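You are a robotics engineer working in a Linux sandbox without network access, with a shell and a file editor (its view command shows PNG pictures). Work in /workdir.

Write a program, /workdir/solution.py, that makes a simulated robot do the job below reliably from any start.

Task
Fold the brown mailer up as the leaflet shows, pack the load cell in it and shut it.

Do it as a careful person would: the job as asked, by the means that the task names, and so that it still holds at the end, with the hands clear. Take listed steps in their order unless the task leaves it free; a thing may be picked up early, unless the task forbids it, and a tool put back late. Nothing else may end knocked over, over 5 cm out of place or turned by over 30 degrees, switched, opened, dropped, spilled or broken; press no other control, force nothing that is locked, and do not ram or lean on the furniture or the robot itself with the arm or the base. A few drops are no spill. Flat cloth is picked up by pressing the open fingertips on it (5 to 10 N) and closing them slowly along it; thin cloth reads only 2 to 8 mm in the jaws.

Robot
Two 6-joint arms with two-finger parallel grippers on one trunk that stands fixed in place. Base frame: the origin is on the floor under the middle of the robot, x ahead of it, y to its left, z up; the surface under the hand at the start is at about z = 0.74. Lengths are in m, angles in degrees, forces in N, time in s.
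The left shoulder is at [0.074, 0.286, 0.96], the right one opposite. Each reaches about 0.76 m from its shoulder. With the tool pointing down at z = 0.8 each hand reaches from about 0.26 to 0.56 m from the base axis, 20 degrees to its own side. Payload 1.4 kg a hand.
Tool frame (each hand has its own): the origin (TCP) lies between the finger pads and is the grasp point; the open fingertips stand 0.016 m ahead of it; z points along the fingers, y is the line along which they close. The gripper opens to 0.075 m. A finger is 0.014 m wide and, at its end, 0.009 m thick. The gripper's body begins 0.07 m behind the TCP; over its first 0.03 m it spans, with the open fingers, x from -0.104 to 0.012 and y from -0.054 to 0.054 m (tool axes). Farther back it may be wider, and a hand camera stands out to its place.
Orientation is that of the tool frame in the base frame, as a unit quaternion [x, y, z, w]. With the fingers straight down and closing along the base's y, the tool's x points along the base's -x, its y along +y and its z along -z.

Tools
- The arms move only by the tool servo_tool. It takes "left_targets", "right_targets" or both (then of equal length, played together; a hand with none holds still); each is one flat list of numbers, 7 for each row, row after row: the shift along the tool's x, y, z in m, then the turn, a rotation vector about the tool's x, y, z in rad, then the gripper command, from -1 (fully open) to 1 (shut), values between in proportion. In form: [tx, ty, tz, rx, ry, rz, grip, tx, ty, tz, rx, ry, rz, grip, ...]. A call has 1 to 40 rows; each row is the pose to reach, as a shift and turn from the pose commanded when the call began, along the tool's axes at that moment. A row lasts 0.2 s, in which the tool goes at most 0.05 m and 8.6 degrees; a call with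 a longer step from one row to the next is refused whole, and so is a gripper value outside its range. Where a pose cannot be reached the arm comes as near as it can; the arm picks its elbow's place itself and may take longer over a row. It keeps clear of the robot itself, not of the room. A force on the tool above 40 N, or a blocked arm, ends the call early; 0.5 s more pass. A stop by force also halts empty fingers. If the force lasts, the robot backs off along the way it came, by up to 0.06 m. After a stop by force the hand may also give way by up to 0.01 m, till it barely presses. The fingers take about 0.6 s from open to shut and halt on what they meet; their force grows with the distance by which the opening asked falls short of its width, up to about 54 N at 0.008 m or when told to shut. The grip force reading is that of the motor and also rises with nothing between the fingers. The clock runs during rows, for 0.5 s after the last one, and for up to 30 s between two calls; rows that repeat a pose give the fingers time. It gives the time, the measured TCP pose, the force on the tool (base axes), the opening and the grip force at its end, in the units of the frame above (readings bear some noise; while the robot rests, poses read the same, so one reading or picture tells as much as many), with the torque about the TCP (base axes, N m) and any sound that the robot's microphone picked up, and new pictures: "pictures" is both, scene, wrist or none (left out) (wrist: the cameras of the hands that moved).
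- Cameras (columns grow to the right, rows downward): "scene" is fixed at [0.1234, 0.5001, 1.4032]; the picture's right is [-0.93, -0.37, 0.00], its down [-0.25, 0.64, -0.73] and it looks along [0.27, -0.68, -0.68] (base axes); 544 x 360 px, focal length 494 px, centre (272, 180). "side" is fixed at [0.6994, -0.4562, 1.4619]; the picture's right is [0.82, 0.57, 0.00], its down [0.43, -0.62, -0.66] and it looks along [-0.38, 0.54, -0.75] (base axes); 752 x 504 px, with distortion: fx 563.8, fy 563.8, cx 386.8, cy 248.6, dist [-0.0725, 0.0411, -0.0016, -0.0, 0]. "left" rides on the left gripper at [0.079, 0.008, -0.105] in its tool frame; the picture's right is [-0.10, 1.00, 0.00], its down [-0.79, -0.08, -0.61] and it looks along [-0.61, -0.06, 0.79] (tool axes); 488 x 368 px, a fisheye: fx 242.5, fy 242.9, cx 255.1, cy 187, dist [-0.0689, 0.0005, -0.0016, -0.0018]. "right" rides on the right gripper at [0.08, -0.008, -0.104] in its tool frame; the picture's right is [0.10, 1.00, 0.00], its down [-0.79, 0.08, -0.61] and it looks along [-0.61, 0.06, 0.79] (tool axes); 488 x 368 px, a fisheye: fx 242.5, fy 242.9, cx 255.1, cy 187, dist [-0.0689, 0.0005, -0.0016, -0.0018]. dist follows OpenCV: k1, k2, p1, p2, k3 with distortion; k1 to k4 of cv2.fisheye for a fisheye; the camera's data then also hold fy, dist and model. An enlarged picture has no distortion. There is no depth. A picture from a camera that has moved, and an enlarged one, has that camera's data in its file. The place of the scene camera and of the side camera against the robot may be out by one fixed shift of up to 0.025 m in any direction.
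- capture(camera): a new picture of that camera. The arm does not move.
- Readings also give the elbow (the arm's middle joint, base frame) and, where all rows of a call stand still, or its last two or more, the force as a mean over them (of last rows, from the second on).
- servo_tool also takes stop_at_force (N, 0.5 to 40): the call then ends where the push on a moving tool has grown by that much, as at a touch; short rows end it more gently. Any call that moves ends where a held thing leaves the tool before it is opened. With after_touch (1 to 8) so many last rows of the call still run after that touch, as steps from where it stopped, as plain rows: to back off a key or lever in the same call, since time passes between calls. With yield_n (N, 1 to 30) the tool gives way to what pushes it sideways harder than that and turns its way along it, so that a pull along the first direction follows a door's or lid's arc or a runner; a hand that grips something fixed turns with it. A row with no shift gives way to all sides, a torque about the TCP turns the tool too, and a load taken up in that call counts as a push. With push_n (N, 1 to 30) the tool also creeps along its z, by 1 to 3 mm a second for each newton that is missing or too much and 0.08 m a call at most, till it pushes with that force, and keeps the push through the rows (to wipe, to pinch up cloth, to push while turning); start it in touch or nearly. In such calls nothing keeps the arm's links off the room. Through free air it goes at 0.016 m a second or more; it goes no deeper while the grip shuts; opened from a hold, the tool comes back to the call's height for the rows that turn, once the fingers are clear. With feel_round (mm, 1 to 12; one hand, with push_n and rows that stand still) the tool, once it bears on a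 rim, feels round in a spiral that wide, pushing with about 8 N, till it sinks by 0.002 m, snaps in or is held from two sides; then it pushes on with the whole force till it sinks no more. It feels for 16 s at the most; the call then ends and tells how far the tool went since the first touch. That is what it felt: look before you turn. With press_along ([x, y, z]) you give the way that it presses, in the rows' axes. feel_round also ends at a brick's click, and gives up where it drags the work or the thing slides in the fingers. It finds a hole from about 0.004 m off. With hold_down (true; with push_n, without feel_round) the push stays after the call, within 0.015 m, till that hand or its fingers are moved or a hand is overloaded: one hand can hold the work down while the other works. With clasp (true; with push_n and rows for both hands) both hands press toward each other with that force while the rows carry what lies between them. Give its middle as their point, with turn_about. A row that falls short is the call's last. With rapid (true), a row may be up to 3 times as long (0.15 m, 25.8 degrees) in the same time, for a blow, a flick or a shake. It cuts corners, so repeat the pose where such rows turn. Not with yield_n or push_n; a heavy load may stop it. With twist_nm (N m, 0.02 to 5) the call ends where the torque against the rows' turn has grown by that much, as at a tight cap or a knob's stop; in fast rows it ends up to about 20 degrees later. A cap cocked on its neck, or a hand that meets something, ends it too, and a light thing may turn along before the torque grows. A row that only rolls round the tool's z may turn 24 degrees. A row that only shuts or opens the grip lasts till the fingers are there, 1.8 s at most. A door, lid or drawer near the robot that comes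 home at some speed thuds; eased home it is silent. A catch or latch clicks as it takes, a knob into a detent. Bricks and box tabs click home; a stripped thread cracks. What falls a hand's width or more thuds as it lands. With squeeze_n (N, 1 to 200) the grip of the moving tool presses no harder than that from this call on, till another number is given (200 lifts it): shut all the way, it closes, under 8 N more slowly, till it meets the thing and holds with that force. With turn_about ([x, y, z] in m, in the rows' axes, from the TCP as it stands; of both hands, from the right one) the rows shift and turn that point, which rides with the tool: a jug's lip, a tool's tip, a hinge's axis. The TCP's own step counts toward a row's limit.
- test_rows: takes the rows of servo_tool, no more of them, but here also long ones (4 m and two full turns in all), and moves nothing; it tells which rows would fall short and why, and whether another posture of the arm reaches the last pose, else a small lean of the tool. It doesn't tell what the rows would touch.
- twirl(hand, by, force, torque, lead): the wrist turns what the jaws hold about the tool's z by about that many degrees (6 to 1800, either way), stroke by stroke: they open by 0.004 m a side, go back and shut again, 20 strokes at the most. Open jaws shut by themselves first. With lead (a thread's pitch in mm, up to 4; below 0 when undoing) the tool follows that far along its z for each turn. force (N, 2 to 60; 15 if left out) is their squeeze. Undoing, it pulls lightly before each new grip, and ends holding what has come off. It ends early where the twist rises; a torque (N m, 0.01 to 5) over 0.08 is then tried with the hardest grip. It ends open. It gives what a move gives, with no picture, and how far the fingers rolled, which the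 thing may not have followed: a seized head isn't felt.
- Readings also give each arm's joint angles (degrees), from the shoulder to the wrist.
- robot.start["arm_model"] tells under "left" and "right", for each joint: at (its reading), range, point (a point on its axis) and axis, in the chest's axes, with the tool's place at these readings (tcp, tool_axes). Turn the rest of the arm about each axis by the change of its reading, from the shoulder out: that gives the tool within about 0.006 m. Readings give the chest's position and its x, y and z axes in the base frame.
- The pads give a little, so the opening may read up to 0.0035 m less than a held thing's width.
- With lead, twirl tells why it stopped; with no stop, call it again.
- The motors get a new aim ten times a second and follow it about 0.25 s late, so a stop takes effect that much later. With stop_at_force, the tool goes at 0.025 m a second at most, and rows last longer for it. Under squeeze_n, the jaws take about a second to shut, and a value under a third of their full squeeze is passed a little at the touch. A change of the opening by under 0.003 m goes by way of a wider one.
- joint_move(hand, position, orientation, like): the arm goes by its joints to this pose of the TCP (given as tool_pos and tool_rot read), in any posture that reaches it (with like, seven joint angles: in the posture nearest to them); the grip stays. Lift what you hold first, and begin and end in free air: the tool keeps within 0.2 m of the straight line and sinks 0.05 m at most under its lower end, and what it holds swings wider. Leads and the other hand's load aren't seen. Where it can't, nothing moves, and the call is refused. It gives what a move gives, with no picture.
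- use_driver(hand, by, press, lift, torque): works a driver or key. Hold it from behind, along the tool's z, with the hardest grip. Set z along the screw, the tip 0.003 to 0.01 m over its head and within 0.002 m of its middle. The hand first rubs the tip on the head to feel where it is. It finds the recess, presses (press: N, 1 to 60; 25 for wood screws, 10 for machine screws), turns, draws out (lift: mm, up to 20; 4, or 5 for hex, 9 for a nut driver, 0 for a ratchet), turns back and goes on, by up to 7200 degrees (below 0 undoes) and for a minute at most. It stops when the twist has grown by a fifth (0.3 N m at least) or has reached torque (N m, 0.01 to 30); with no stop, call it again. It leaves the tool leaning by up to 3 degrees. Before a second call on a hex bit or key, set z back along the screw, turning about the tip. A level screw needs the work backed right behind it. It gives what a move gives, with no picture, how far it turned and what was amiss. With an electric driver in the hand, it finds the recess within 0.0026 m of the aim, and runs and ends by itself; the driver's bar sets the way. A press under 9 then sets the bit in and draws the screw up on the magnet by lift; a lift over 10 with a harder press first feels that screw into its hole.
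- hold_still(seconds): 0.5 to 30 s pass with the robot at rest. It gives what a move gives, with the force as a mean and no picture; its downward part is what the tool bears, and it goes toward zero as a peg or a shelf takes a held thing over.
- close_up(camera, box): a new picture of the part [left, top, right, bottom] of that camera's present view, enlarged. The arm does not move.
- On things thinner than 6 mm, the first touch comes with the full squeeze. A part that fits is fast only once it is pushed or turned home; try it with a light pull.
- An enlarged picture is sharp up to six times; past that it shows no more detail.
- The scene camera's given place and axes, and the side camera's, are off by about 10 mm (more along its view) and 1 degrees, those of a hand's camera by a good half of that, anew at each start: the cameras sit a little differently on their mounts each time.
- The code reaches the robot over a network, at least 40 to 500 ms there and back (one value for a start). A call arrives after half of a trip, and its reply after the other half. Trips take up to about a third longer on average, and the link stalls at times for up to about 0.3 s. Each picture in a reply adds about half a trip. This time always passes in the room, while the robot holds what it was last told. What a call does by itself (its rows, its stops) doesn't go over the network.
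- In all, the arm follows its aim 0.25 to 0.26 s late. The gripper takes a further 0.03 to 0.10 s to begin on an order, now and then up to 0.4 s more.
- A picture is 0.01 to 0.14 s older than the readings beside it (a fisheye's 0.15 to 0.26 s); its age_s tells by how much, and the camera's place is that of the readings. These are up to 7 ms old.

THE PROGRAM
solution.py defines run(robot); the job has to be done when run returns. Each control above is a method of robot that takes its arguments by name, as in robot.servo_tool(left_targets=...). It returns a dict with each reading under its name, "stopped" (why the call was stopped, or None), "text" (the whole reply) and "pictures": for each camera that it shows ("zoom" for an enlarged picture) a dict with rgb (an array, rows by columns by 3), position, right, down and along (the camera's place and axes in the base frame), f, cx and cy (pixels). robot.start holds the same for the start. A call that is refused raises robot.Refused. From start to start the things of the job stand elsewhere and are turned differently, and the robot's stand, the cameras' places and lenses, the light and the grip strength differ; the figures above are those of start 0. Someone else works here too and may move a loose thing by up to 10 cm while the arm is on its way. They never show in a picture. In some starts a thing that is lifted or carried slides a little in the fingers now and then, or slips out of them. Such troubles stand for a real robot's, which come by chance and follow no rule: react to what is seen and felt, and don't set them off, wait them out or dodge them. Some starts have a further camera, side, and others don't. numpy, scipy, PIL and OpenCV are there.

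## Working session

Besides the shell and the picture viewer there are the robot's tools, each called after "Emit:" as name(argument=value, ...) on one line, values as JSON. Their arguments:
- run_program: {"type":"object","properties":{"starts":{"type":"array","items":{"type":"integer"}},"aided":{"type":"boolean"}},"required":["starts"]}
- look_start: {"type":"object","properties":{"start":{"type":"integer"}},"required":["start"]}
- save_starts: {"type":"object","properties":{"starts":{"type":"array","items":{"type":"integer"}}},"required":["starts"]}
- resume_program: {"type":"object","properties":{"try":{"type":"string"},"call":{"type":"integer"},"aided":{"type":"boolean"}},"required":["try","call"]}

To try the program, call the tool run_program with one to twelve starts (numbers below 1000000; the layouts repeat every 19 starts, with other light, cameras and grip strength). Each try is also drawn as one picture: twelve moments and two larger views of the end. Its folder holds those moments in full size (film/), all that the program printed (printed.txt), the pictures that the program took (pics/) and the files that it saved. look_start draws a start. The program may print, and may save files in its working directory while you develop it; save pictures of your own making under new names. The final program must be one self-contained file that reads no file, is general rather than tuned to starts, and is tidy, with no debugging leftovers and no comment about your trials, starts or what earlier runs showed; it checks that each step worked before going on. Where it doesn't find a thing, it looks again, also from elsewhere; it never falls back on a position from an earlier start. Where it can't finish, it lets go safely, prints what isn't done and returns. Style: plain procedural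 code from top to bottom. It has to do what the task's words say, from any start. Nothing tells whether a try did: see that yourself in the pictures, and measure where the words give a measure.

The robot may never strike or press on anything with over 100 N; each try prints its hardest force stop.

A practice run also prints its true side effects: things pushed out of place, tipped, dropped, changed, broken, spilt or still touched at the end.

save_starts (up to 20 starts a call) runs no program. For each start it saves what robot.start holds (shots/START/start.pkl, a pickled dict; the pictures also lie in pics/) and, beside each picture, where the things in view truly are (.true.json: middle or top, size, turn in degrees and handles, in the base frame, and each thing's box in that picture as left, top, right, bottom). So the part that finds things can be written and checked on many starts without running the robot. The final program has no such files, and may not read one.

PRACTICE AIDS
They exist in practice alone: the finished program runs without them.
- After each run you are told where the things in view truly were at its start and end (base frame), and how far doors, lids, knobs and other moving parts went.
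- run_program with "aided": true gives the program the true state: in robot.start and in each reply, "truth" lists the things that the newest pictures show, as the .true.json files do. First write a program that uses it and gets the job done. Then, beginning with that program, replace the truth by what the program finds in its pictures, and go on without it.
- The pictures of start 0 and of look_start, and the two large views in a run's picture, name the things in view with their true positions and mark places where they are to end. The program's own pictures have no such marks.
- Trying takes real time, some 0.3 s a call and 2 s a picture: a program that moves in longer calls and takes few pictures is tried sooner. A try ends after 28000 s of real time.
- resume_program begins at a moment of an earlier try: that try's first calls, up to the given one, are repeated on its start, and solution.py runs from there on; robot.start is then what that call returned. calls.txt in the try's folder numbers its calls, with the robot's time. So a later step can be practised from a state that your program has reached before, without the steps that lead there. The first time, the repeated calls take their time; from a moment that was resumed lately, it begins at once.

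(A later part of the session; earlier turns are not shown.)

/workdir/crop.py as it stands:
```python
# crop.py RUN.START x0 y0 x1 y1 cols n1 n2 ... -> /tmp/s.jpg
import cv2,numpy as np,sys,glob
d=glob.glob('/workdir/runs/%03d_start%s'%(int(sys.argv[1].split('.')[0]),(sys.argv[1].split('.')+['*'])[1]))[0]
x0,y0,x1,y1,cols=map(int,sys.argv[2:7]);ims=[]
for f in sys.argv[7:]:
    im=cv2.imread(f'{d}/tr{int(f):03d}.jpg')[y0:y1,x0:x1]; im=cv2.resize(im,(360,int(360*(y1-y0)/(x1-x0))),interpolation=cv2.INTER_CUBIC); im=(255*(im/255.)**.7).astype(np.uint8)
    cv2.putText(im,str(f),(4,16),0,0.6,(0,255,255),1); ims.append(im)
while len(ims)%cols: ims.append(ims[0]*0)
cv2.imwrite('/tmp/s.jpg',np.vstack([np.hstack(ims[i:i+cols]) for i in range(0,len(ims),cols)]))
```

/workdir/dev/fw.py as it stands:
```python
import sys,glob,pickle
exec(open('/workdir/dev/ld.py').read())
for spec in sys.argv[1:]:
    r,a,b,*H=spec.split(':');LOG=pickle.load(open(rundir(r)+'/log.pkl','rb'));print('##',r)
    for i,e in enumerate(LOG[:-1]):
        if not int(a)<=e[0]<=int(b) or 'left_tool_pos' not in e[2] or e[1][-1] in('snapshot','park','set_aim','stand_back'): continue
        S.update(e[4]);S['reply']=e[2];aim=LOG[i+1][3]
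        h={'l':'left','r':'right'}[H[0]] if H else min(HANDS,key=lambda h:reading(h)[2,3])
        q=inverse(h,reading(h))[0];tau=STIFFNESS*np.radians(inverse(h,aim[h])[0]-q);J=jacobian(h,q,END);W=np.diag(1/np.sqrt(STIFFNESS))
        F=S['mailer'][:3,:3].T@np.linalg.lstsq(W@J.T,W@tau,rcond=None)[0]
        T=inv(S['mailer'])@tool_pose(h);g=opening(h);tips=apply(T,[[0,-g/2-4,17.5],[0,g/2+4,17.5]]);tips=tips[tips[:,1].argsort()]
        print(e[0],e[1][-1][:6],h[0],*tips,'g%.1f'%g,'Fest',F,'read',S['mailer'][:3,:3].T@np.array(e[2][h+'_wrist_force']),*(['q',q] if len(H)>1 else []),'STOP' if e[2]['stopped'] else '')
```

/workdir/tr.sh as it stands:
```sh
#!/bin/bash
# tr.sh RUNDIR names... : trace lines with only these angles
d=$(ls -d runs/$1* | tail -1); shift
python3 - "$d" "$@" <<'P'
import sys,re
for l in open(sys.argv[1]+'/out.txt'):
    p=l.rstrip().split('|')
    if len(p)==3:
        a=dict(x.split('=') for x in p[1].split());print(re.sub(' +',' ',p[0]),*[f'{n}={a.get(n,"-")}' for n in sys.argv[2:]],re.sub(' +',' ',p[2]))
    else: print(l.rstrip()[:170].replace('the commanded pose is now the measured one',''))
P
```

```bash
cd /workdir; ./tr.sh 086_start2 flap wingL wingR back lid front | awk '/^== 12/{f=1} f' | awk '{print} /does not stay/{exit}' | head -40 | cut -c1-150; ./tr.sh 061_start10 flap wingL wingR back lid front | tail -32 | cut -c1-150; ./tr.sh 063_start10 flap wingL wingR back lid front | tail -32 | cut -c1-150
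```

```text
== 12 shut the lid call 320 t 692.4
  323 look l [439  48 -86] [  8.2 -11.4  -1.4] front=85/88 back=90/88 q 0.92
 326 shut_lid:1859 l[-111 47 116] g44.0  flap=- wingL=- wingR=- back=88 lid=- front=88  [431 59 741] -85.0 0
 328 shut_lid:1859 l[-44 48 94] g44.0  flap=- wingL=- wingR=- back=88 lid=- front=88  [431 59 741] -85.0 0
 330 shut_lid:1859 l[-44 47 93] g2.2  flap=- wingL=- wingR=- back=88 lid=- front=88  [431 59 741] -84.0 0
 332 shut_lid:1859 l[-45 47 92] g2.2  flap=- wingL=- wingR=- back=88 lid=- front=87  [431 59 741] -84.0 0
  334 look r [439  49 -86] [  8.4 -10.1  -2.2] front=87/87 back=88/88 q 0.90
 337 shut_lid:1859 r[93 69 89] g0.2  flap=- wingL=- wingR=- back=88 lid=- front=-  [431 59 741] -84.0 0
 339 shut_lid:1859 r[93 47 86] g0.2 l[-45 47 92] g2.2  flap=- wingL=- wingR=11 back=88 lid=- front=-  [430 59 741] -85.0 0
 341 shut_lid:1859 r[93 46 86] g11.7 l[-43 47 92] g2.2  flap=- wingL=- wingR=22 back=88 lid=- front=-  [429 59 741] -86.0 0
 343 shut_lid:1859 r[88 44 86] g27.6 l[-42 46 92] g2.2  flap=- wingL=- wingR=41 back=88 lid=- front=-  [429 59 741] -86.0 0
 345 shut_lid:1859 r[76 43 87] g43.7 l[-42 46 92] g2.2  flap=- wingL=- wingR=71 back=88 lid=- front=-  [430 58 741] -85.0 0
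 347 shut_lid:1859 r[66 41 88] g42.3 l[-42 46 92] g2.2  flap=- wingL=- wingR=90 back=- lid=- front=-  [430 58 741] -85.0 0
 349 shut_lid:1859 r[57 42 88] g40.4 l[-42 46 92] g2.2  flap=- wingL=- wingR=111 back=- lid=- front=-  [430 58 741] -85.0 0
 351 shut_lid:1859 r[48 45 88] g38.3 l[-42 46 92] g2.2  flap=- wingL=- wingR=135 back=88 lid=- front=-  [430 58 741] -85.0 0
 353 shut_lid:1859 r[30 38 91] g19.8 l[-43 47 92] g2.2  flap=- wingL=- wingR=154 back=88 lid=- front=-  [430 58 741] -85.0 0
 355 shut_lid:1859 r[43 41 91] g12.9  flap=- wingL=- wingR=158 back=88 lid=- front=-  [430 57 741] -85.0 0
 357 shut_lid:1859 r[49 41 90] g12.9  flap=- wingL=- wingR=153 back=88 lid=- front=-  [430 57 741] -85.0 0
 359 shut_lid:1859 r[50 43 90] g3.7  flap=- wingL=- wingR=172 back=88 lid=- front=-  [428 57 741] -85.0 0
 361 shut_lid:1859 l[-41 46 93] g2.2  flap=- wingL=- wingR=172 back=88 lid=- front=-  [428 57 741] -85.0 0
 363 shut_lid:1859 l[-42 46 92] g43.8  flap=- wingL=- wingR=172 back=88 lid=- front=-  [428 57 741] -85.0 0
 365 shut_lid:1859 l[-122 45 139] g43.8  flap=- wingL=- wingR=172 back=88 lid=- front=87  [429 57 741] -86.0 0
 367 shut_lid:1859 r[51 44 87] g3.6  flap=- wingL=- wingR=172 back=88 lid=- front=87  [429 57 741] -86.0 0
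  369 look l [437  46 -88] [  8.4 -10.7  -1.9] front=85/87 back=88/88 lid=0/-1 wingR=170/172 q 0.96
 372 shut_lid:1860 l[-95 72 96] g0.0  flap=- wingL=- wingR=172 back=88 lid=- front=-  [429 57 741] -86.0 0
 374 shut_lid:1860 l[-96 49 87] g0.0 r[47 48 87] g3.6  flap=- wingL=14 wingR=172 back=88 lid=- front=-  [429 57 741] -86.0 0
 376 shut_lid:1860 l[-95 48 88] g11.5 r[47 48 87] g3.6  flap=- wingL=25 wingR=172 back=88 lid=- front=-  [429 57 741] -86.0 0
 378 shut_lid:1860 l[-89 46 89] g27.6 r[47 48 87] g3.6  flap=- wingL=44 wingR=172 back=88 lid=- front=-  [429 57 741] -86.0 0
 380 shut_lid:1860 l[-75 42 89] g43.6 r[46 47 87] g3.6  flap=- wingL=73 wingR=172 back=88 lid=- front=-  [429 57 741] -86.0 0
 382 shut_lid:1860 l[-65 41 90] g42.0 r[45 47 87] g3.6  flap=- wingL=91 wingR=172 back=88 lid=- front=-  [429 57 741] -86.0 0
 384 shut_lid:1860 l[-56 41 89] g39.7 r[45 46 87] g3.6  flap=- wingL=108 wingR=172 back=88 lid=- front=-  [429 57 741] -86.0 0
 386 shut_lid:1860 l[-47 43 91] g38.0 r[44 46 87] g3.6  flap=- wingL=126 wingR=172 back=88 lid=- front=-  [429 57 741] -86.0 0
 388 shut_lid:1860 l[-34 41 91] g19.7 r[47 48 87] g3.6  flap=- wingL=152 wingR=172 back=88 lid=- front=-  [429 57 741] -86.0 0
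 390 shut_lid:1860 l[-45 42 92] g13.3  flap=- wingL=154 wingR=172 back=88 lid=- front=-  [427 57 741] -85.0 0
 392 shut_lid:1860 l[-50 42 92] g13.3  flap=- wingL=149 wingR=172 back=88 lid=- front=-  [427 58 741] -85.0 0
 394 shut_lid:1860 l[-48 44 93] g3.9  flap=- wingL=172 wingR=172 back=88 lid=- front=-  [427 58 741] -85.0 0
 396 shut_lid:1860 l[-49 45 92] g4.4  flap=- wingL=172 wingR=172 back=88 lid=- front=-  [427 58 741] -85.0 0
 398 shut_lid:1860 l[-53 26 88] g52.4  flap=- wingL=96 wingR=172 back=88 lid=- front=-  [427 58 741] -85.0 0
 400 shut_lid:1860 l[-118 27 91] g52.4  flap=- wingL=96 wingR=172 back=88 lid=- front=-  [427 58 741] -85.0 0
 402 shut_lid:1860 l[-149 23 136] g52.4  flap=- wingL=96 wingR=172 back=88 lid=- front=87  [427 58 741] -85.0 0
45 1.9 t 463.5 l [ -7. 54.4 140.9] F [ 0.5 1.2 -0.6]  flap=44.2 wingL=91.4 wingR=172.0 back=79.6 lid=4.7 front=85.7  [0.466, 0.095, 0.741] -85.0 0
    [ 0.7 -7.6 -2.1] [193.4 -37.1  97.8]
60 2.2 t 465.3 l [ -9.1 53.3 140.8] F [ 1.7 3. -1.9]  flap=59.6 wingL=91.4 wingR=172.0 back=79.3 lid=4.4 front=85.7  [0.466, 0.091, 0.744] -85.0 2
    [ 3.6 -0.8 -3. ] [84.6 21.5 61.9]
75 1.8 t 467.1 l [ -8.2 51.6 139. ] F [ 1.3 2.6 -1.1]  flap=73.9 wingL=91.4 wingR=172.0 back=79.2 lid=5.6 front=85.7  [0.467, 0.09, 0.744] -85.0 2
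    [ 3.4  1.4 -3.9] [86.5  5.3 46.7]
== mark bent call 297 t 467.1
40 t 469.9 l [ -4.4 53.5 141.5] F [-0.4 -0.2 0.1]  flap=41.6 wingL=91.4 wingR=172.0 back=79.2 lid=5.3 front=85.6  [0.464, 0.091, 0.742] -88.0 0
    [2.6 4.8 1.7] [-129.8   76.7   -3.4]
rest t 472.5 l [-34.6 33.7 173.7] F [-0.7 -1.4 1.2]  flap=43.7 wingL=91.4 wingR=172.0 back=79.1 lid=4.7 front=85.5  [0.463, 0.092, 0.743] -88.0 1
51 t 476.4 l [ -7.4 37.3 159.7] F [ 0.6 -1.9 -2.9]  flap=45.4 wingL=91.4 wingR=172.0 back=79.1 lid=5.2 front=85.4  [0.463, 0.093, 0.742] -89.0 1
    [ -5.   36.6 158.2] [ 0.9 -2.  -2.8] [2.2 7.6 2.7]
55 t 477.8 l [ -8.5 29.9 154.3] F [ 0.7 -3.3 -4.3]  flap=56.1 wingL=91.4 wingR=172.0 back=79.1 lid=6.0 front=85.3  [0.464, 0.093, 0.742] -88.0 1
    [ -5.   35.3 156.8] [ 2.2  3.8 -2.1] [-190.1   62.   -49. ]
70 t 479.2 l [ -9. 22.8 141.4] F [ 0.2 -2.7 -3.6]  flap=81.7 wingL=91.4 wingR=172.0 back=79.1 lid=6.5 front=85.3  [0.464, 0.093, 0.742] -88.0 1
    [ -5.   30.2 149.5] [ 4.5 14.4  1.6] [-447.7  166.7 -137.3]
90 t 480.6 l [ -9.9 24.4 132.6] F [ 0.4 -1.1 -4.7]  flap=96.4 wingL=91.4 wingR=172.0 back=79.1 lid=5.9 front=85.3  [0.464, 0.093, 0.742] -88.0 0
    [ -5.   26.6 138.3] [ 2.6  8.7 -2. ] [-252.5   85.2  -80. ]
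105 t 482.3 l [ -9.2 31.6 127.4] F [ 0.5 -0.2 -5.2]  flap=108.2 wingL=91.4 wingR=172.0 back=79.1 lid=5.4 front=85.2  [0.464, 0.093, 0.741] -88.0 0
    [ -5.   26.6 129.4] [ 3.1 11.6 -2.1] [-306.   101.2  -95.8]
vee 27.1 t 484.1 l [ -0.6 48.9 134.1] F [ 0.4 -0.3 -0.3]  flap=105.8 wingL=91.4 wingR=172.0 back=79.1 lid=4.7 front=85.2  [0.464, 0.093, 0.741] -88.0 
== mark vee call 315 t 484.1
off t 488.4 r [103.7 34.2 87.3] F [0.1 0.4 0.9]  flap=104.2 wingL=91.4 wingR=103.5 back=79.1 lid=5.2 front=85.1  [0.464, 0.095, 0.741] -88.0 0
wing t 489.6 l [ -1. 48.9 134.5] F [ 0.4 -0.2 -0.4]  flap=104.0 wingL=91.4 wingR=103.5 back=79.1 lid=5.2 front=85.1  [0.464, 0.095, 0.741] -88.0 0
== mark offR call 321 t 489.6
20 27.0 t 491.6 l [ -0.1 28.7 131.5] F [ 0.9 -0.9 -2.8]  flap=98.5 wingL=91.4 wingR=103.5 back=81.3 lid=14.6 front=85.0  [0.464, 0.095, 0.741] -88.0 0
35 27.9 t 493.7 l [ 0.4 7.5 116.6] F [ 0.7 -0.2 -3.2]  flap=109.0 wingL=91.4 wingR=103.4 back=88.0 lid=22.1 front=82.7  [0.464, 0.095, 0.741] -88.0 0
50 30.0 t 495.8 l [ 1.6 -1.5 103.9] F [ 0.8 -0.1 -4.1]  flap=116.8 wingL=91.4 wingR=103.3 back=88.8 lid=30.6 front=82.5  [0.464, 0.095, 0.741] -88.0 0
65 34.8 t 497.9 l [ 1.4 -9.5 89.3] F [ 1.1 1. -5.5]  flap=118.3 wingL=91.4 wingR=103.2 back=89.9 lid=40.8 front=82.4  [0.464, 0.095, 0.741] -88.0 0
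75 34.8 t 499.3 l [ 3. -12.8 77.1] F [ 0.7 1.1 -4.7]  flap=114.9 wingL=91.4 wingR=103.1 back=90.0 lid=54.1 front=82.3  [0.467, 0.094, 0.741] -87.0 0
== mark in call 331 t 499.3
== mark end call 333 t 499.3
on t 528.1 l [-25.6 -37.4 41.6] F [ 0.4 -1.4 -7.6]  flap=83.6 wingL=91.3 wingR=103.3 back=88.2 lid=95.0 front=78.6  [0.456, 0.096, 0.741] -85.0 0
56 60.3 t 529.3 l [-25.9 -29.4 43.3] F [ 0.4 0.6 -7.5]  flap=81.9 wingL=91.3 wingR=103.3 back=86.7 lid=96.5 front=78.7  [0.456, 0.096, 0.741] -85.0 0
50 51.3 t 530.5 l [-26.1 -27. 44.3] F [ 0.7 1. -8.1]  flap=84.7 wingL=91.3 wingR=103.3 back=88.9 lid=94.3 front=86.0  [0.456, 0.096, 0.741] -85.0 0
46 47.0 t 531.7 l [-25.9 -26.2 44.8] F [ 0.8 1.3 -8.5]  flap=86.7 wingL=91.3 wingR=103.3 back=90.5 lid=92.7 front=90.1  [0.456, 0.096, 0.741] -85.0 0
42 45.9 t 532.9 l [-26. -26.5 44.8] F [ 0.8 1.6 -8.8]  flap=86.7 wingL=91.3 wingR=103.3 back=90.5 lid=92.7 front=90.2  [0.456, 0.096, 0.741] -85.0 0
held t 538.7 l [-26. -26.4 44.8] F [ 0.8 1.6 -8.7]  flap=86.6 wingL=91.3 wingR=103.3 back=90.5 lid=92.7 front=90.2  [0.456, 0.096, 0.741] -85.0 0
open t 539.9 l [-24.3 -30. 42.7] F [-0.1 -1.6 -4.6]  flap=86.4 wingL=91.3 wingR=103.3 back=90.3 lid=92.9 front=90.0  [0.463, 0.097, 0.741] -86.0 0
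off t 543.5 l [-52. -31.9 91.8] F [-0.5 -0.6 1.8]  flap=86.4 wingL=91.3 wingR=103.3 back=90.3 lid=92.9 front=89.9  [0.463, 0.097, 0.741] -86.0 0
later t 564.2 l [-52.2 -31.2 92.4] F [-0.4 -0.5 1.5]  flap=86.4 wingL=91.3 wingR=103.3 back=90.3 lid=92.9 front=89.9  [0.463, 0.097, 0.741] -86.0 0
later t 585.0 l [-52.2 -30.9 92.9] F [-0.3 -0.5 1.3]  flap=86.4 wingL=91.3 wingR=103.3 back=90.3 lid=92.9 front=89.9  [0.463, 0.097, 0.741] -86.0 0
later t 605.8 l [-52.4 -30.7 93.1] F [-0.3 -0.6 1.3]  flap=86.4 wingL=91.3 wingR=103.3 back=90.3 lid=92.9 front=89.9  [0.463, 0.097, 0.741] -86.0 0
== mark off call 370 t 605.8
== mark end call 370 t 605.8
```

```bash
cd /workdir; python3 crop.py 86.2 60 20 400 300 4 425 427 435 438 440 442 444 446 448 450 452 452; ls runs/086_start2/tr*.jpg | head -50 | xargs -n1 basename | tr '\n' ' '
```

```text
tr326.jpg tr328.jpg tr330.jpg tr332.jpg tr337.jpg tr339.jpg tr341.jpg tr343.jpg tr345.jpg tr347.jpg tr349.jpg tr351.jpg tr353.jpg tr355.jpg tr357.jpg tr359.jpg tr361.jpg tr363.jpg tr365.jpg tr367.jpg tr372.jpg tr374.jpg tr376.jpg tr378.jpg tr380.jpg tr382.jpg tr384.jpg tr386.jpg tr388.jpg tr390.jpg tr392.jpg tr394.jpg tr396.jpg tr398.jpg tr400.jpg tr402.jpg tr407.jpg tr409.jpg tr411.jpg tr413.jpg tr415.jpg tr417.jpg tr419.jpg tr421.jpg tr423.jpg tr425.jpg tr427.jpg tr429.jpg tr431.jpg tr433.jpg 
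```

View /tmp/s.jpg

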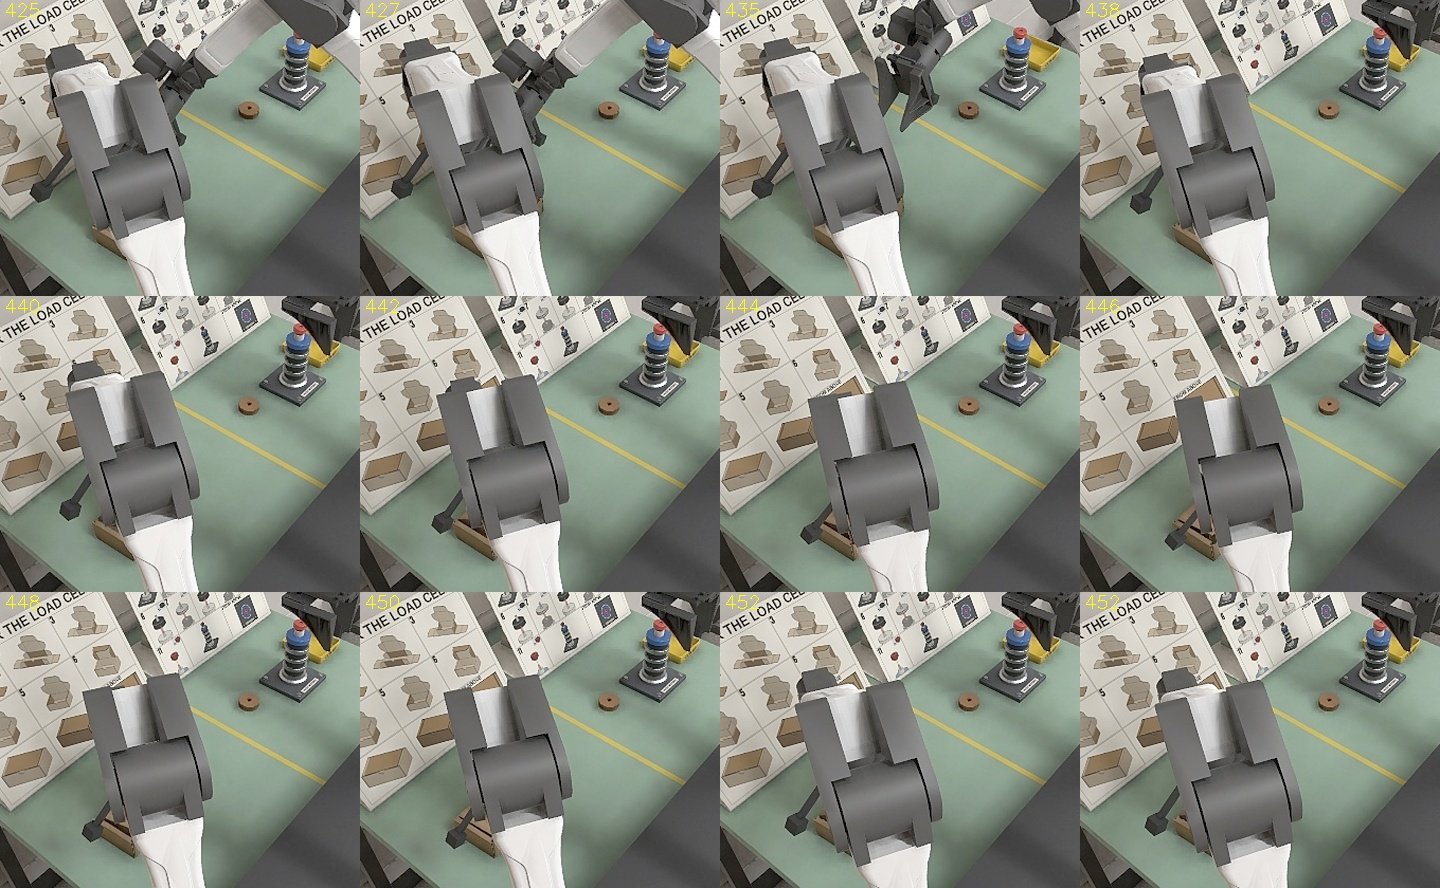

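```bash
cd /workdir; ./tr.sh 086_start2 flap back lid | awk '/^== 12/{f=1} f' | awk '{print} /does not stay/{exit}' | sed -n '41,53p' | cut -c1-150; python3 dev/fw.py 86.2:404:450:l | cut -c1-170
```

```text
  404 look l [436  46 -87] [  8.6 -11.5  -1.9] front=84/87 back=88/88 wingL=96/96 q 0.95
 407 shut_lid:1862 l[ 0 72 172] g0.1  flap=- back=88 lid=-  [427 58 741] -86.0 0
 409 shut_lid:1862 l[ 0 57 165] g0.1 r[47 48 87] g3.6  flap=12 back=87 lid=-  [427 58 741] -86.0 0
 411 shut_lid:1862 l[ 0 55 167] g7.7 r[47 48 87] g3.6  flap=18 back=87 lid=-  [427 58 741] -85.0 0
 413 shut_lid:1862 l[ 0 50 165] g7.7 r[48 48 87] g3.6  flap=23 back=87 lid=-  [427 58 741] -85.0 0
 415 shut_lid:1862 l[ 0 50 165] g18.7 r[48 47 87] g3.6  flap=30 back=87 lid=-  [427 57 741] -85.0 0
 417 shut_lid:1862 l[ -1 53 164] g31.8 r[47 47 87] g3.6  flap=35 back=87 lid=-  [426 57 741] -85.0 0
 419 shut_lid:1862 l[ -1 50 162] g31.8 r[48 47 87] g3.6  flap=40 back=87 lid=2  [426 57 741] -85.0 0
 421 shut_lid:1862 l[ 0 48 154] g42.4 r[47 46 87] g3.6  flap=66 back=87 lid=2  [426 57 741] -84.0 0
 423 shut_lid:1862 l[ 0 46 140] g42.6 r[47 46 87] g3.6  flap=93 back=87 lid=-  [426 57 741] -84.0 0
 425 shut_lid:1862 l[ 0 49 132] g42.9 r[46 46 87] g3.6  flap=112 back=87 lid=-  [426 57 741] -85.0 0
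 427 shut_lid:1862 l[ 6 42 138] g27.0 r[48 47 87] g3.9  flap=92 back=87 lid=-  [427 57 741] -85.0 0
 429 shut_lid:1863 r[47 46 90] g3.9  flap=91 back=87 lid=-  [427 57 741] -86.0 0
## 86.2
405 fold_f l [  0.  67. 212.] [  0.  74. 214.] g0.1 Fest [ 0.  1. -0.] read [-3. -7. -3.] 
406 fold_f l [  0.  69. 170.] [ -0.  76. 173.] g0.1 Fest [ 1.  1. -1.] read [0. 0. 0.] 
408 press_ l [ -1.  53. 164.] [ -0.  61. 166.] g0.1 Fest [-0. -3.  1.] read [1. 4. 0.] 
410 press_ l [ -0.  48. 164.] [ -0.  63. 169.] g7.7 Fest [ 0. -4.  1.] read [-2.  3. -2.] 
412 press_ l [ -0.  43. 162.] [ -0.  58. 167.] g7.7 Fest [ 1. -5.  0.] read [-0.  6.  1.] 
414 press_ l [ -0.  37. 161.] [ -0.  63. 169.] g18.7 Fest [ 1. -4. -1.] read [ 2. 11.  1.] 
416 press_ l [ -1.  34. 159.] [ -1.  72. 170.] g31.8 Fest [ 2. -4. -3.] read [-2.  1.  3.] 
418 press_ l [ -1.  31. 157.] [ -1.  70. 168.] g31.8 Fest [ 2. -4. -4.] read [-2.  5.  5.] 
420 press_ l [ -0.  24. 148.] [ -1.  73. 159.] g42.4 Fest [ 2. -2. -5.] read [2. 5. 2.] 
422 press_ l [  0.  21. 136.] [ -0.  71. 144.] g42.6 Fest [ 2. -1. -5.] read [-1. -2.  4.] 
424 press_ l [  1.  24. 128.] [  0.  74. 135.] g42.9 Fest [ 2.  0. -5.] read [-2. -3.  4.] 
426 fold_f l [  7.  24. 137.] [  6.  59. 138.] g27.0 Fest [ 2. -0. -2.] read [-2.  1.  2.] 
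428 leave_ l [  7.  24. 137.] [  7.  59. 138.] g27.0 Fest [ 2. -0. -2.] read [-2. -2.  1.] 
430 leave_ l [  7.  24. 138.] [  7.  59. 138.] g27.1 Fest [ 2. -0. -2.] read [-1. -1.  2.] 
432 leave_ l [  7.  24. 138.] [  7.  59. 139.] g27.1 Fest [ 2. -0. -2.] read [-3. -5.  1.] 
434 leave_ l [  7.  24. 138.] [  7.  59. 139.] g27.1 Fest [ 2. -0. -2.] read [-3. -3.  3.] 
437 shut_l l [  9. -13. 122.] [  9.  22. 122.] g27.3 Fest [ 1. -0. -3.] read [-1.  3.  3.] 
439 shut_l l [ 10. -29. 108.] [ 10.  10. 107.] g30.5 Fest [ 1. -0. -4.] read [-1. -0.  3.] 
441 shut_l l [ 11. -46.  85.] [11. -3. 86.] g34.9 Fest [-0.  0. -3.] read [-0.  2.  2.] 
443 shut_l l [ 11. -53.  68.] [ 11. -10.  74.] g35.0 Fest [-1.  0. -2.] read [2. 4. 1.] 
445 shut_l l [ 10. -56.  56.] [ 10. -13.  65.] g36.4 Fest [-1. -0. -2.] read [0. 2. 1.] 
447 shut_l l [  8. -79.  68.] [  8. -10.  68.] g60.6 Fest [-0. -2. -1.] read [-1. -1.  2.] 
449 shut_l l [  8. -82.  54.] [  7. -14.  54.] g60.4 Fest [  1.  -2. -10.] read [ 0. -0. 10.] 
```

```bash
cd /workdir; ls runs/061_start10 | head -30 | tr '\n' ' '; grep -n "vee\|mark('in\|mark(\"in" runs/061_start10/solution.py | head -20; ls *.py exp* dev 2>/dev/null | tr '\n' ' '
```

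```text
calls.txt film.png log.pkl marks.pkl out.txt printed.txt solution.py 723:def vee(A,t,r=28,f=1.5,open_by=0):
752:    V=lambda l,b,t,r,**k:vee({**A,'lid':l,'flap':b},t,r,**k)
754:    do2([V(A['lid'],108,0,26,f=0)],[H((0,0,-7))],step=.008,turn=4,hold=2,squeeze_n=30);see('vee %.1f'%opening(h),h);mark('vee')
758:    mark('in');snap('scene',.12);snap('side',.12)
ang.py crop.py lg.py mk.py sheet.py solution.py tools_rect.py  dev: a1.py a10.py a11.py a12.py a13.py a14.py a15.py a16.py a17.py a18.py a2.py a3.py a4.py a5.py a6.py a7.py a8.py a9.py base.py cal.py cal10.pkl cells.py dry.py dry2.py dry3.py e1.py e10.py e11.py e12.py e13.py e14.py e15.py e16.py e17.py e18.py e19.py e2.py e20.py e3.py e4.py e5.py e6.py e7.py e8.py e9.py errs.py fit.py forces.py fw.py geo.py key.py kin.py kin0.py ld.py lib.py mk.py mov.py over.py plans.py ring.py s1.py s2.py s3.py s4.py s5.py s6.py s7.py sub.py t1.py t10.py t2.py t3.py t4.py t5.py t6.py t7.py t8.py t9.py tr.py vis.py x_lever.py 
```

```bash
cd /workdir; sed -n 723,765p runs/061_start10/solution.py | cut -c1-260; echo; ./tr.sh 062_start10 flap back lid front | tail -14 | cut -c1-150; cat src/p2.py | sed -n 1,175p
```

```text
def vee(A,t,r=28,f=1.5,open_by=0):
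    """Fingers astride lid and flap: front finger on the flap, rear finger on the lid."""
    R=flap_R(t);K,e,n=hinge('flap',A,-5);a=np.radians(A['flap']);m=np.cos(a)*n-np.sin(a)*e
    P=K+r*(np.cos(a)*e+np.sin(a)*n)-1.4*m;side=np.sign(R[:,1]@n)
    cr=np.array([7*np.tanh(8*(R.T@n)[0]),0,0]);cf=np.array([7*np.tanh(8*(R.T@m)[0]),0,0])
    gap=-((K-1.4*n-P-R@(cr-cf))@n)/abs(R[:,1]@n)
    rear=P+R@(cr-cf)-side*gap*R[:,1];gap+=open_by
    return key(rear,R,cr+[0,-side*gap/2,17.5],gap,f*n,dict(A))
def flap_pinch(A,a,gap=0,r=10,tilt=30,F=(0,0,0)):
    B={**A,'flap':a};P=frames(B)['flap'];R=rx(A['back']+A['lid']+a-90)@lean(180,180,tilt)
    return key(apply(P,mm(-5,177.6+r,0))*1000,R,END,gap,F,B)
def wrench(h,pt=END):
    q=ik(h,reading(h))[0];tau=STIFF*np.radians(ik(h,S['cmd'][h])[0]-q);T=fk(h,q)
    Jw=np.array([Rot.from_matrix(fk(h,q+np.eye(6)[k]*1e-3)[:3,:3]@T[:3,:3].T).as_rotvec() for k in range(6)]).T/np.radians(1e-3)
    w=np.linalg.solve(np.r_[jac(h,q,pt),Jw].T,tau);R=S['M'][:3,:3].T;return R@w[:3],R@w[3:]*100
def main():
    S['only']='front back lid flap wingL wingR'.split();retruth();h='left'
    A=lid_state();H=lambda F:clamp('wingR',A,134,wing_R('right',A),0,30,-2.8,F=F)
    P=lambda *a,**k:flap_pinch(A,*a,tilt=38,**k);k=P(0,36)
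    enter(h,shift(k,(-100,0,15)));do(h,shift(k,(-70,0,12)),hold=1);do(h,k,step=.01,hold=1);do(h,P(0),squeeze_n=50,hold=1);see('pinch %.1f'%opening(h),h)
    for a in (10,20,30,45,60,75):
        do(h,P(a),turn=5,hold=1);see('%d %.1f'%(a,opening(h)),h);say('   ',*wrench(h))
    mark('bent')
    do(h,P(55),P(40),turn=5,hold=1);see('40',h);say('   ',*wrench(h));k=P(40,36);do(h,k,squeeze_n=200);do(h,back_off(k,50),step=.015);see('rest',h)
    a=max(tang()['flap'],25)
    ks=[curl('flap',A,-5,flap_R(t),[s],34)[0] for *s,t in ((a,0,12,0,20),(a+8,10,0,3,20),(55,30,0,5.5,15),(70,44,0,6,10),(90,44,0,6,8),(105,42,0,6,5))]
    do(h,shift(back_off(k,50),(0,0,20)),shift(ks[0],(0,0,25)),ks[0],hold=1)
    for k in ks[1:]:
        do2([k],[H((0,-.6*k['F'][1],-7))],step=.01,hold=1);see('%d'%(k['ang']['flap']),h,k['pt']);say('   ',k['p'],*wrench(h,k['pt']))
    V=lambda l,b,t,r,**k:vee({**A,'lid':l,'flap':b},t,r,**k)
    assert tang()['flap']>80 or __name__=='dry'
    do2([V(A['lid'],108,0,26,f=0)],[H((0,0,-7))],step=.008,turn=4,hold=2,squeeze_n=30);see('vee %.1f'%opening(h),h);mark('vee')
    do('right',H((0,0,0)),hold=1);off_wing('right',A);see('wing',h,move=True);mark('offR')
    for a in ((20,112,0,26),(35,115,0,26),(50,115,5,26),(65,115,10,24),(75,112,15,22)):
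        do(h,V(*a),step=.008,turn=4,hold=1);see('%d %.1f'%(a[0],opening(h)),h)
    mark('in');snap('scene',.12);snap('side',.12)

60 32.3 t 500.5 l [ -1.8 -31.6 70.6] F [-0.3 -1.4 -1.5]  flap=90.0 back=88.1 lid=70.7 front=79.2  [0.463, 0.096, 0.741] -87.0 0
70 37.6 t 502.4 l [ -0.8 -30.9 66.3] F [ 0.6 0.1 -5. ]  flap=91.1 back=88.1 lid=72.0 front=78.9  [0.462, 0.096, 0.741] -87.0 0
open t 504.4 l [ -0.9 -42. 69.6] F [-0. -2.1 -1.5]  flap=89.8 back=88.2 lid=71.5 front=78.7  [0.458, 0.096, 0.741] -86.0 0
82 t 505.8 l [ -0.8 -43.9 63.1] F [ 0.4 -1.5 -3.7]  flap=90.2 back=88.2 lid=79.1 front=78.6  [0.458, 0.096, 0.741] -86.0 0
90 t 507.2 l [ -0.8 -45.6 53.2] F [ 0.1 -1.5 -3.7]  flap=86.1 back=88.2 lid=91.0 front=78.6  [0.458, 0.096, 0.741] -86.0 0
90 t 509.0 l [ -3.3 -48.6 49. ] F [-0. -2.4 -7.2]  flap=83.7 back=88.2 lid=95.0 front=78.6  [0.458, 0.096, 0.741] -86.0 0
== mark down call 343 t 509.0
off t 513.0 l [-29.2 -49.8 101.6] F [-0.2 -0.1 1.7]  flap=83.6 back=88.2 lid=94.9 front=78.6  [0.458, 0.096, 0.741] -86.0 0
later t 523.8 l [-29.2 -49.6 102. ] F [-0.2 -0.2 1.6]  flap=83.6 back=88.2 lid=94.9 front=78.6  [0.458, 0.096, 0.741] -86.0 0
== mark off call 347 t 523.8
== mark end call 351 t 531.2
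# ---------------------------------------------------------------- pictures

MAT_HUE = np.array([-0.17, 0, -0.13])       # log of the mat's colour over its green, after white balance
GRID_STEP = 4
GRID = np.mgrid[100:900:GRID_STEP, -500:600:GRID_STEP].transpose(1, 2, 0).astype(float)


def stated_camera(picture):
    left, _, right = np.linalg.svd(np.stack([picture['right'], picture['down'], picture['along']], 1))
    return pose(np.array(picture['position']) * 1000, left @ right)


def project(lens, points):
    """The fisheye's pixels for points given in its own frame."""
    off = np.hypot(points[..., 0], points[..., 1]) + 1e-9
    angle = np.minimum(np.arctan2(off, points[..., 2]), 1.4)
    scale = angle * np.polyval([*lens['dist'][::-1], 1], angle ** 2) / off
    return points[..., :2] * scale[..., None] * [lens['f'], lens['fy']] + [lens['cx'] - 0.5, lens['cy'] - 0.5]


def sample(image, pixels):
    flat = pixels.reshape(-1, pixels.shape[-2], 2).astype(np.float32)
    return cv2.remap(image, flat[..., 0], flat[..., 1], cv2.INTER_LINEAR).reshape(
        *pixels.shape[:-1], *image.shape[2:])


def white_balance(picture):
    """Gains that give the mat, the greenest large thing in view, its standard hue."""
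    pixels = cv2.GaussianBlur(picture['rgb'].astype(np.float32), (0, 0), 2).reshape(-1, 3)
    pixels = pixels[pixels[:, 1] > 0.6 * np.percentile(pixels[:, 1], 75)]
    hue = np.log((pixels + 1) / (pixels[:, 1:2] + 1))
    mat = hue[:, 0] < np.percentile(hue[:, 0], 12)
    for _ in range(3):
        mat = norm(hue - np.median(hue[mat], 0), axis=1) < 0.07
    return np.exp(MAT_HUE - np.median(hue[mat], 0)).astype(np.float32)


def hidden_by_hands(hand, picture):
    """The pixels of this hand's picture that its own fingers and the other hand cover."""
    camera = inv(tool_pose(hand) @ S['mounts'][hand])
    mask = np.zeros(picture['rgb'].shape[:2], np.uint8)
    for owner, count in ((hand, 13), (OTHER[hand], None)):
        for corners in apply(camera, hand_corners(tool_pose(owner), opening(owner)))[:count]:
            if corners[:, 2].min() > 5:
                points = (corners[:, None] + corners).reshape(-1, 3)
                cv2.fillConvexPoly(mask, cv2.convexHull(np.int32(project(picture, points))), 1)
    return mask > 0


def make_view(hand, picture):
    """A picture with its camera's pose and with maps of what its pixels show."""
    rgb = cv2.GaussianBlur(picture['rgb'] * S['gains'][hand], (0, 0), 0.7)
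    red, green, blue = cv2.GaussianBlur(rgb, (0, 0), 0.8).transpose(2, 0, 1) + 2
    u, w = np.log(red / green), np.log(blue / green)
    mat = (u < -0.07) & (w > -0.4) & (w < 0.05) & (green > 35)
    level = np.median(green[mat]) if mat.sum() > 2000 else 120
    card = (u - 0.35 * w > 0.17) & (u < 0.42) & (w > -0.65) & (green > 0.25 * level)
    dark = (green < 0.5 * level) & ~card & (u > -0.13) | (green < 0.25 * level)
    dark |= hidden_by_hands(hand, picture) & ~card & (u > -0.13)
    mat &= ~dark
    shade = np.log(cv2.GaussianBlur(rgb.mean(2), (0, 0), 1.2) + 5)
    evidence = np.select([card, mat, dark], [1, -1, 0], -0.5).astype(np.float32)
    return {
        'hand': hand, 'joints': inverse(hand, reading(hand))[0], 'grey': rgb.mean(2),
        'shade': np.float32(np.log(rgb.mean(2) + 10)),
        'lens': {name: picture[name] for name in ('f', 'fy', 'cx', 'cy', 'dist')},
        'card': np.float32(card), 'mat': np.float32(mat), 'open': np.float32(~dark),
        'tape': np.float32((w < -0.55) & (u > -0.1) & (u < 0.3) & (green > 0.7 * level)),
        'metal': np.float32((abs(u - 0.02) < 0.09) & (w > -0.14) & (green > 0.7 * level)),
        'backdrop': rgb[..., 1] - 0.82 * rgb[..., 0], 'level': level,
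        'evidence': evidence, 'small': cv2.resize(evidence, None, fx=0.5, fy=0.5, interpolation=cv2.INTER_AREA),
        'slope': np.dstack(np.gradient(shade)[::-1]).astype(np.float32)}


def camera_pose(view):
    hand = view['hand']
    return forward(hand, view['joints'] + S['offsets'][hand]) @ S['mounts'][hand]


def from_above(views, layer, height=0, grid=GRID):
    """A layer of these views, as a map on a level plane; and how many of the views see each place."""
    points = np.dstack([grid, np.full(grid.shape[:2], TABLE + height)])
    total, seen = np.zeros((2, *grid.shape[:2]), np.float32)
    for view in views:
        pixels = project(view['lens'], apply(inv(camera_pose(view)), points))
        total += sample(view[layer] * view['open'], pixels)
        seen += sample(view['open'], pixels)
    return total / np.maximum(seen, 1), seen


def find_blank(view):
    """The rough pose of the flat blank, wherever it lies on the mat, and the share of it that shows as card."""
    evidence, _ = from_above([view], 'evidence')
    area = S['area']
    on_mat = ((GRID > [area['near'], area['tape']]) & (GRID < [area['far'], area['left']])).all(2)
    outlines = [outline for _, _, _, outline in PANELS.values()]
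    best = (-np.inf, None)
    for yaw in range(0, 360, 6):
        shape = np.zeros((121, 121), np.float32)
        for outline in outlines:
            corners = (outline @ rz(yaw)[:2, :2].T)[:, ::-1] / GRID_STEP + 60
            cv2.fillPoly(shape, [np.int32(corners * 8)], 1, shift=3)
        fringe = cv2.dilate(shape, np.ones((7, 7))) - shape
        score = cv2.filter2D(evidence, -1, (shape - 0.3 * fringe) / shape.sum(), borderType=cv2.BORDER_CONSTANT)
        spot = np.unravel_index((score * on_mat).argmax(), score.shape)
        if score[spot] > best[0]:
            best = (score[spot], on_table(*GRID[spot], yaw))
    return best[1], best[0]


def find_work_area(views):
    """The bounds of the free mat: near and left edges, the leaflet's foot, and the tape on the right."""
    (mat, seen), (tape, _), (card, _) = (from_above(views, layer) for layer in ('mat', 'tape', 'card'))
    xs, ys = GRID[:, 0, 0], GRID[0, :, 1]
    beside_mat = cv2.blur(mat, (13, 1)) > 0.4
    stripe = cv2.blur((tape * beside_mat).sum(0, keepdims=True), (5, 1))[0]
    if stripe.max() < 6:
        return None
    tape_y = ys[stripe.argmax()]
    free = (mat > 0.5) & (ys > tape_y)
    free = cv2.morphologyEx(np.uint8(free), cv2.MORPH_OPEN, np.ones((3, 3))) > 0
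    columns, rows = free[:, free.sum(0) > 10].T, free[free.sum(1) > 10]
    near = np.percentile([xs[column][0] for column in columns], 25)
    left = np.percentile([ys[row][-1] for row in rows], 75)
    inside = (seen > 0.9) & (ys > tape_y + 20) & (ys < left - 20)
    leaflet = (inside * (1 - mat - card)).sum(1) > 0.4 * inside.sum(1)
    return {'tape': tape_y, 'near': near, 'left': left, 'far': min(xs[leaflet & (xs > near + 300)], default=xs[-1])}


def round_edges(view, grid, height):
    """For each place of a 1 mm grid, how much of a circle as wide as the cell this view shows around it."""
    shade, _ = from_above([{**view, 'open': np.ones_like(view['open'])}], 'shade', height, grid)
    along_x, along_y = np.gradient(cv2.GaussianBlur(shade, (0, 0), 0.8))
    edges = (along_x + 1j * along_y) ** 2 / (along_x ** 2 + along_y ** 2 + 0.02 ** 2)
    x, y = np.mgrid[-40:41, -40:41]
    circle = np.exp(-0.5 * (np.hypot(x, y) - CELL_RADIUS) ** 2)
    circle = circle / circle.sum() * np.exp(2j * np.arctan2(y, x))
    return sum(cv2.filter2D(np.float32(part(edges)), -1, np.float32(part(circle))) for part in (np.real, np.imag))


def find_disc(views, grid, height):
    """The place on the grid that looks most like the cell's bright round top, and how much it does."""
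    step = grid[1, 0, 0] - grid[0, 0, 0]
    metal, _ = from_above(views, 'metal', height, grid)
    half = int(40 / step)
    radius = np.hypot(*np.mgrid[-half:half + 1, -half:half + 1]) * step
    disc, ring = radius < CELL_RADIUS, (radius >= CELL_RADIUS) & (radius < 38)
    score = cv2.filter2D(metal, -1, np.float32(disc / disc.sum() - ring / ring.sum()))
    if step < 2:
        score = 0.4 * score + round_edges(views[0], grid, height)
    grid, score = grid[half:-half, half:-half], score[half:-half, half:-half]
    spot = np.unravel_index(score.argmax(), score.shape)
    return grid[spot], score[spot]


# ---------------------------------------------------------------- fitting the model to a picture

def overlap(view, frames):
    """How much card, less how much mat, the picture shows within the model's silhouette."""
    places, _, owners = COARSE_RIM
    pixels = project(view['lens'], place_points(frames, places, owners))
    shape = np.zeros(view['small'].shape, np.uint8)
    for outline in np.split(np.int32(pixels * 4), np.flatnonzero(np.diff(owners)) + 1):
        cv2.fillPoly(shape, [outline], 1, shift=3)
    return 4 * float((view['small'] * shape).sum())


def edge_support(view, frames):
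    """The length of the model's visible edges that the picture bears out, less the rest."""
    places, steps, owners = COARSE_RIM
    points = place_points(frames, places, owners)
    visible = first_hit(frames, points, [0]) > 1 - 4 / norm(points, axis=1)
    pixels = project(view['lens'], points)
    along = project(view['lens'], place_points(frames, places + steps, owners)) - pixels
    across = unit(along[:, ::-1] * [1, -1])
```

```bash
cd /workdir; grep -lE "flap=1[3-7][0-9]" runs/*/out.txt; for d in $(grep -lE "lid=(8[5-9]|9[0-9])" runs/0[0-7]*/out.txt); do echo $d; grep -E "lid=(8[5-9]|9[0-9])" $d | tail -1 | cut -c1-200; done
```

```text
runs/057_start10/out.txt
82 38.8 t 479.7 l [ -2.  -14.6  61.8] F [ 0.5  0.3 -2.4] | front=81.6 back=91.6 lid=87.7 wingL=91.4 wingR=103.4 | [0.469, 0.096, 0.741] -86.0 0
runs/062_start10/out.txt
later t 523.8 l [-29.2 -49.6 102. ] F [-0.2 -0.2  1.6] | front=78.6 back=88.2 lid=94.9 wingL=91.3 wingR=103.3 flap=83.6 | [0.458, 0.096, 0.741] -86.0 0
runs/063_start10/out.txt
later t 605.8 l [-52.4 -30.7  93.1] F [-0.3 -0.6  1.3] | front=89.9 back=90.3 lid=92.9 wingL=91.3 wingR=103.3 flap=86.4 | [0.463, 0.097, 0.741] -86.0 0
runs/073_start10/out.txt
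    418 shut_lid:1778 l[ -7 -54  55] g60.3 | flap=21 front=88 lid=86 frontearL=89 topL=79 wingL=89 innerL=100 outerL=90 wingR=103 frontearR=89 topR=82 innerR=97 back=92 | [413 124 741] -88.0 0
runs/078_start0/out.txt
    418 shut_lid:1770 l[ -5 -50  66] g59.4 | flap=37 lid=94 front=88 topL=80 wingL=95 frontearL=89 innerL=99 outerL=89 wingR=103 topR=81 frontearR=89 innerR=98 backearL=89 | [425  32 741] -92.0 0
```

```bash
cd /workdir; cut -c1-170 runs/086_start9/out.txt | head -30; for n in 2 4 8 11 13 15 16 17 18; do echo "$n: $(grep -E '^== ' runs/086_start$n/out.txt | sed -E 's/.*call ([0-9]+).*/\1/' | tr '\n' ' ')"; done; sed -n 175,270p src/p2.py
```

```text
== 0 find the blank call 0 t 0.0 
== 1 calibrate the arms call 10 t 12.1 
  cal 13 worst 5.1 [-0.8 -0.  -0.2 -2.1 -1.1  1.1] [-0.8  0.2  0.6 -2.4  0.1 -2.4] q 0.8235294117647058
== 2 set the load cell aside call 39 t 77.2 {'tape': -244, 'near': 164, 'left': 224, 'far': 556}
  42 disc True [ 4. -8.] 1.03 [13. -2.]
  45 disc True [-4. -3.] 1.13 [ 9. -5.]
  54 disc True [3. 4.] 1.11 [12.2 -1.1]
== 3 raise the front wall call 55 t 117.5 
  58 look r [262  28 -54] [14.8  1.5 -0.7]  q 0.98
  66 look l [320 116 -49] [10.9  1.1 -0.7]  q 0.90
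  69 look l [320 115 -49] [10.6  0.  -1. ]  q 0.95
  78 look l [318 114 -49] [11.8  1.3 -0.1] front=10/12 q 0.92
  89 look l [322 121 -48] [10.7  0.5 -0.3] front=43/31 q 0.87
== 4 raise the back wall call 89 t 215.2 
  92 look r [327 122 -48] [16.   2.1 -0.5] front=28/31 q 0.86
>> 92 Trying to raise the back wall: no hand reaches the front wall.
>> 97 Trying to raise the back wall: no hand reaches the front wall.
>> 99 Trying to raise the back wall: no hand reaches the front wall.
>> 101 Trying to raise the back wall: no hand reaches the front wall.
>> 103 Trying to raise the back wall: no hand reaches the front wall.
FAILED 4
2: 0 10 39 55 100 139 165 185 207 221 269 298 320 
4: 0 10 39 55 89 141 167 187 209 221 269 314 333 
8: 0 10 39 55 115 154 180 200 222 234 282 329 348 
11: 0 10 39 55 89 128 154 174 198 210 255 287 309 
13: 0 10 39 43 77 129 155 175 197 209 256 303 322 
15: 0 10 39 55 101 140 153 173 195 207 255 301 320 
16: 0 10 39 55 89 128 154 174 196 208 256 298 317 
17: 0 10 39 43 97 149 162 182 204 216 264 366 385 
18: 0 10 39 55 100 139 165 185 207 219 267 314 333 
    across = unit(along[:, ::-1] * [1, -1])
    beside = pixels[:, None] + np.array([-1.5, 0, 1.5])[:, None] * across[:, None]
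    contrast = abs((sample(view['slope'], beside) * across[:, None]).sum(2)).max(1)
    weight = visible * sample(view['open'], beside).min(1) * norm(along, axis=1)
    return float(weight @ (np.minimum(contrast / 0.04, 1) - 0.4))


def rough_fit(view, frame, angles, spreads, slack):
    """Search over the mailer's place on the table and the angles named in spreads; gives the best score, too."""
    camera, names = inv(camera_pose(view)), list(spreads)
    start = np.r_[planar(frame), [angles.get(name, 0) for name in names]]
    spread = np.r_[slack, slack, slack / 3, list(spreads.values())]

    def score(v, edges):
        frames = placed_panels(camera @ on_table(*v[:3]), {**angles, **dict(zip(names, v[3:]))})
        total = overlap(view, frames) - 40 * (((v - start) / spread) ** 2).sum()
        return total + 6 * edge_support(view, frames) if edges else total

    def best_of(v, changes, edges):
        return max((v + change for change in changes), key=lambda trial: score(trial, edges))

    axes = np.eye(len(start))
    bends = dict(zip(names, axes[3:]))
    shears = [(bends[PANELS[name][0]] - bends[name], spreads[name]) for name in names if PANELS[name][0] in names]
    shifts = product(*[np.linspace(-1, 1, 7) * 2.5 * slack] * 2, np.linspace(-1, 1, 5) * 0.7 * slack)
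    v = best_of(start, [np.array(shift) @ axes[:3] for shift in shifts], False)
    for step, edges in ((10, False), (5, False), (2.5, False), (2, True), (1, True)):
        for _ in range(2):
            for axis in axes[:3] * [[1], [1], [0.5]]:
                v = best_of(v, np.outer([0, -step, step], axis), edges)
        for axis, width in list(zip(axes[3:], spread[3:])) + shears:
            nearby = np.array([0, -2, -1, 1, 2]) * step
            trials = (start - v) @ unit(axis) / norm(axis) + np.arange(-2.5 * width, 2.5 * width + 1, 5)
            v = best_of(v, np.outer(np.r_[nearby, trials] if step in (10, 2) else nearby, axis), edges)
    return score(v, True), on_table(*v[:3]), {**angles, **dict(zip(names, v[3:]))}


def silhouette(view, frames):
    """The rim points that stand against the backdrop, with their panels, pixels and outward normals."""
    places, steps, owners = FINE_RIM
    turns = frames[owners, :3, :3]
    points, along = place_points(frames, places, owners), np.einsum('nij,nj->ni', turns, unit(steps))
    outward = unit(np.cross(along, points))
    outward *= np.sign((outward * np.cross(along, turns[:, :, 2])).sum(1, keepdims=True))
    places = places + np.outer(np.sign((outward * turns[:, :, 2]).sum(1)), [0, 0, CARD / 2])
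    points = place_points(frames, places, owners)
    free = np.all([np.isinf(first_hit(frames, points + outward * d, [-CARD / 2, CARD / 2])) for d in (2, 5)], 0)
    pixels = project(view['lens'], points)
    normals = unit((project(view['lens'], points + along) - pixels)[:, ::-1] * [1, -1])
    normals *= np.sign((normals * (project(view['lens'], points + outward) - pixels)).sum(1, keepdims=True))
    free &= sample(view['open'], pixels[:, None] + np.array([[-4], [4]]) * normals[:, None]).min(1) > 0.9
    return places[free], owners[free], pixels[free], normals[free]


def find_edges(view, pixels, normals, reach):
    """How far along each normal the card ends in the picture, and whether it is found to."""
    steps = np.arange(-reach - 3, reach + 3.1, 0.5)
    line = pixels[:, None] + steps[:, None] * normals[:, None]
    backdrop, evidence = sample(view['backdrop'], line), sample(view['evidence'], line)
    rise, steps = backdrop[:, 8:-4] - backdrop[:, 4:-8], steps[6:-6]
    fits = (evidence[:, :-12] > 0.3) & (evidence[:, 12:] < -0.3)
    score = np.where(fits, rise, 0) * np.exp(-0.5 * (steps / reach) ** 2)
    i, j = np.arange(len(pixels)), np.clip(score.argmax(1), 1, len(steps) - 2)
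    a, b, c = rise[i, j - 1], rise[i, j], rise[i, j + 1]
    offsets = steps[j] + 0.25 * np.clip((c - a) / np.maximum(2 * b - a - c, 1e-6), -2, 2)
    return offsets, score[i, j] > 0.025 * view['level']


def fine_fit(view, frame, angles, names, level=True):
    """Pull the model's silhouette onto the card's edges; also gives the share of it that agrees."""
    camera = inv(camera_pose(view))
    spread = np.r_[[10, 10, 0.3, 0.1, 0.1, 3] if level else [20, 20, 20, 8, 8, 8], [1.5] * len(names)]

    def model(v):
        return frame @ twist(v), {**angles, **{name: angles[name] + d for name, d in zip(names, v[6:])}}

    def panels(v):
        there, bent = model(v)
        return placed_panels(camera @ there, bent)

    v = np.zeros(len(spread))
    for reach in (8, 5, 3, 3) if level else (20, 14, 9, 6, 4, 3, 3):
        places, owners, pixels, normals = silhouette(view, panels(v))
        if len(places) < 40:
            return frame, angles, 0
        offsets, found = find_edges(view, pixels, normals, reach)
        moved = [project(view['lens'], place_points(panels(v + d), places, owners)) for d in np.eye(len(v)) / 100]
        slopes = ((np.array(moved) - pixels) * normals).sum(2).T * 100
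        change = np.zeros(len(v))
        for _ in range(5):
            weighted = slopes.T * found / (1 + ((offsets - slopes @ change) / (0.2 * reach)) ** 2)
            change = np.linalg.solve(weighted @ slopes + np.diag(spread ** -2), weighted @ offsets - v / spread ** 2)
        v = v + change
    return *model(v), np.mean(found & (abs(offsets - slopes @ change) < 1.5))
```

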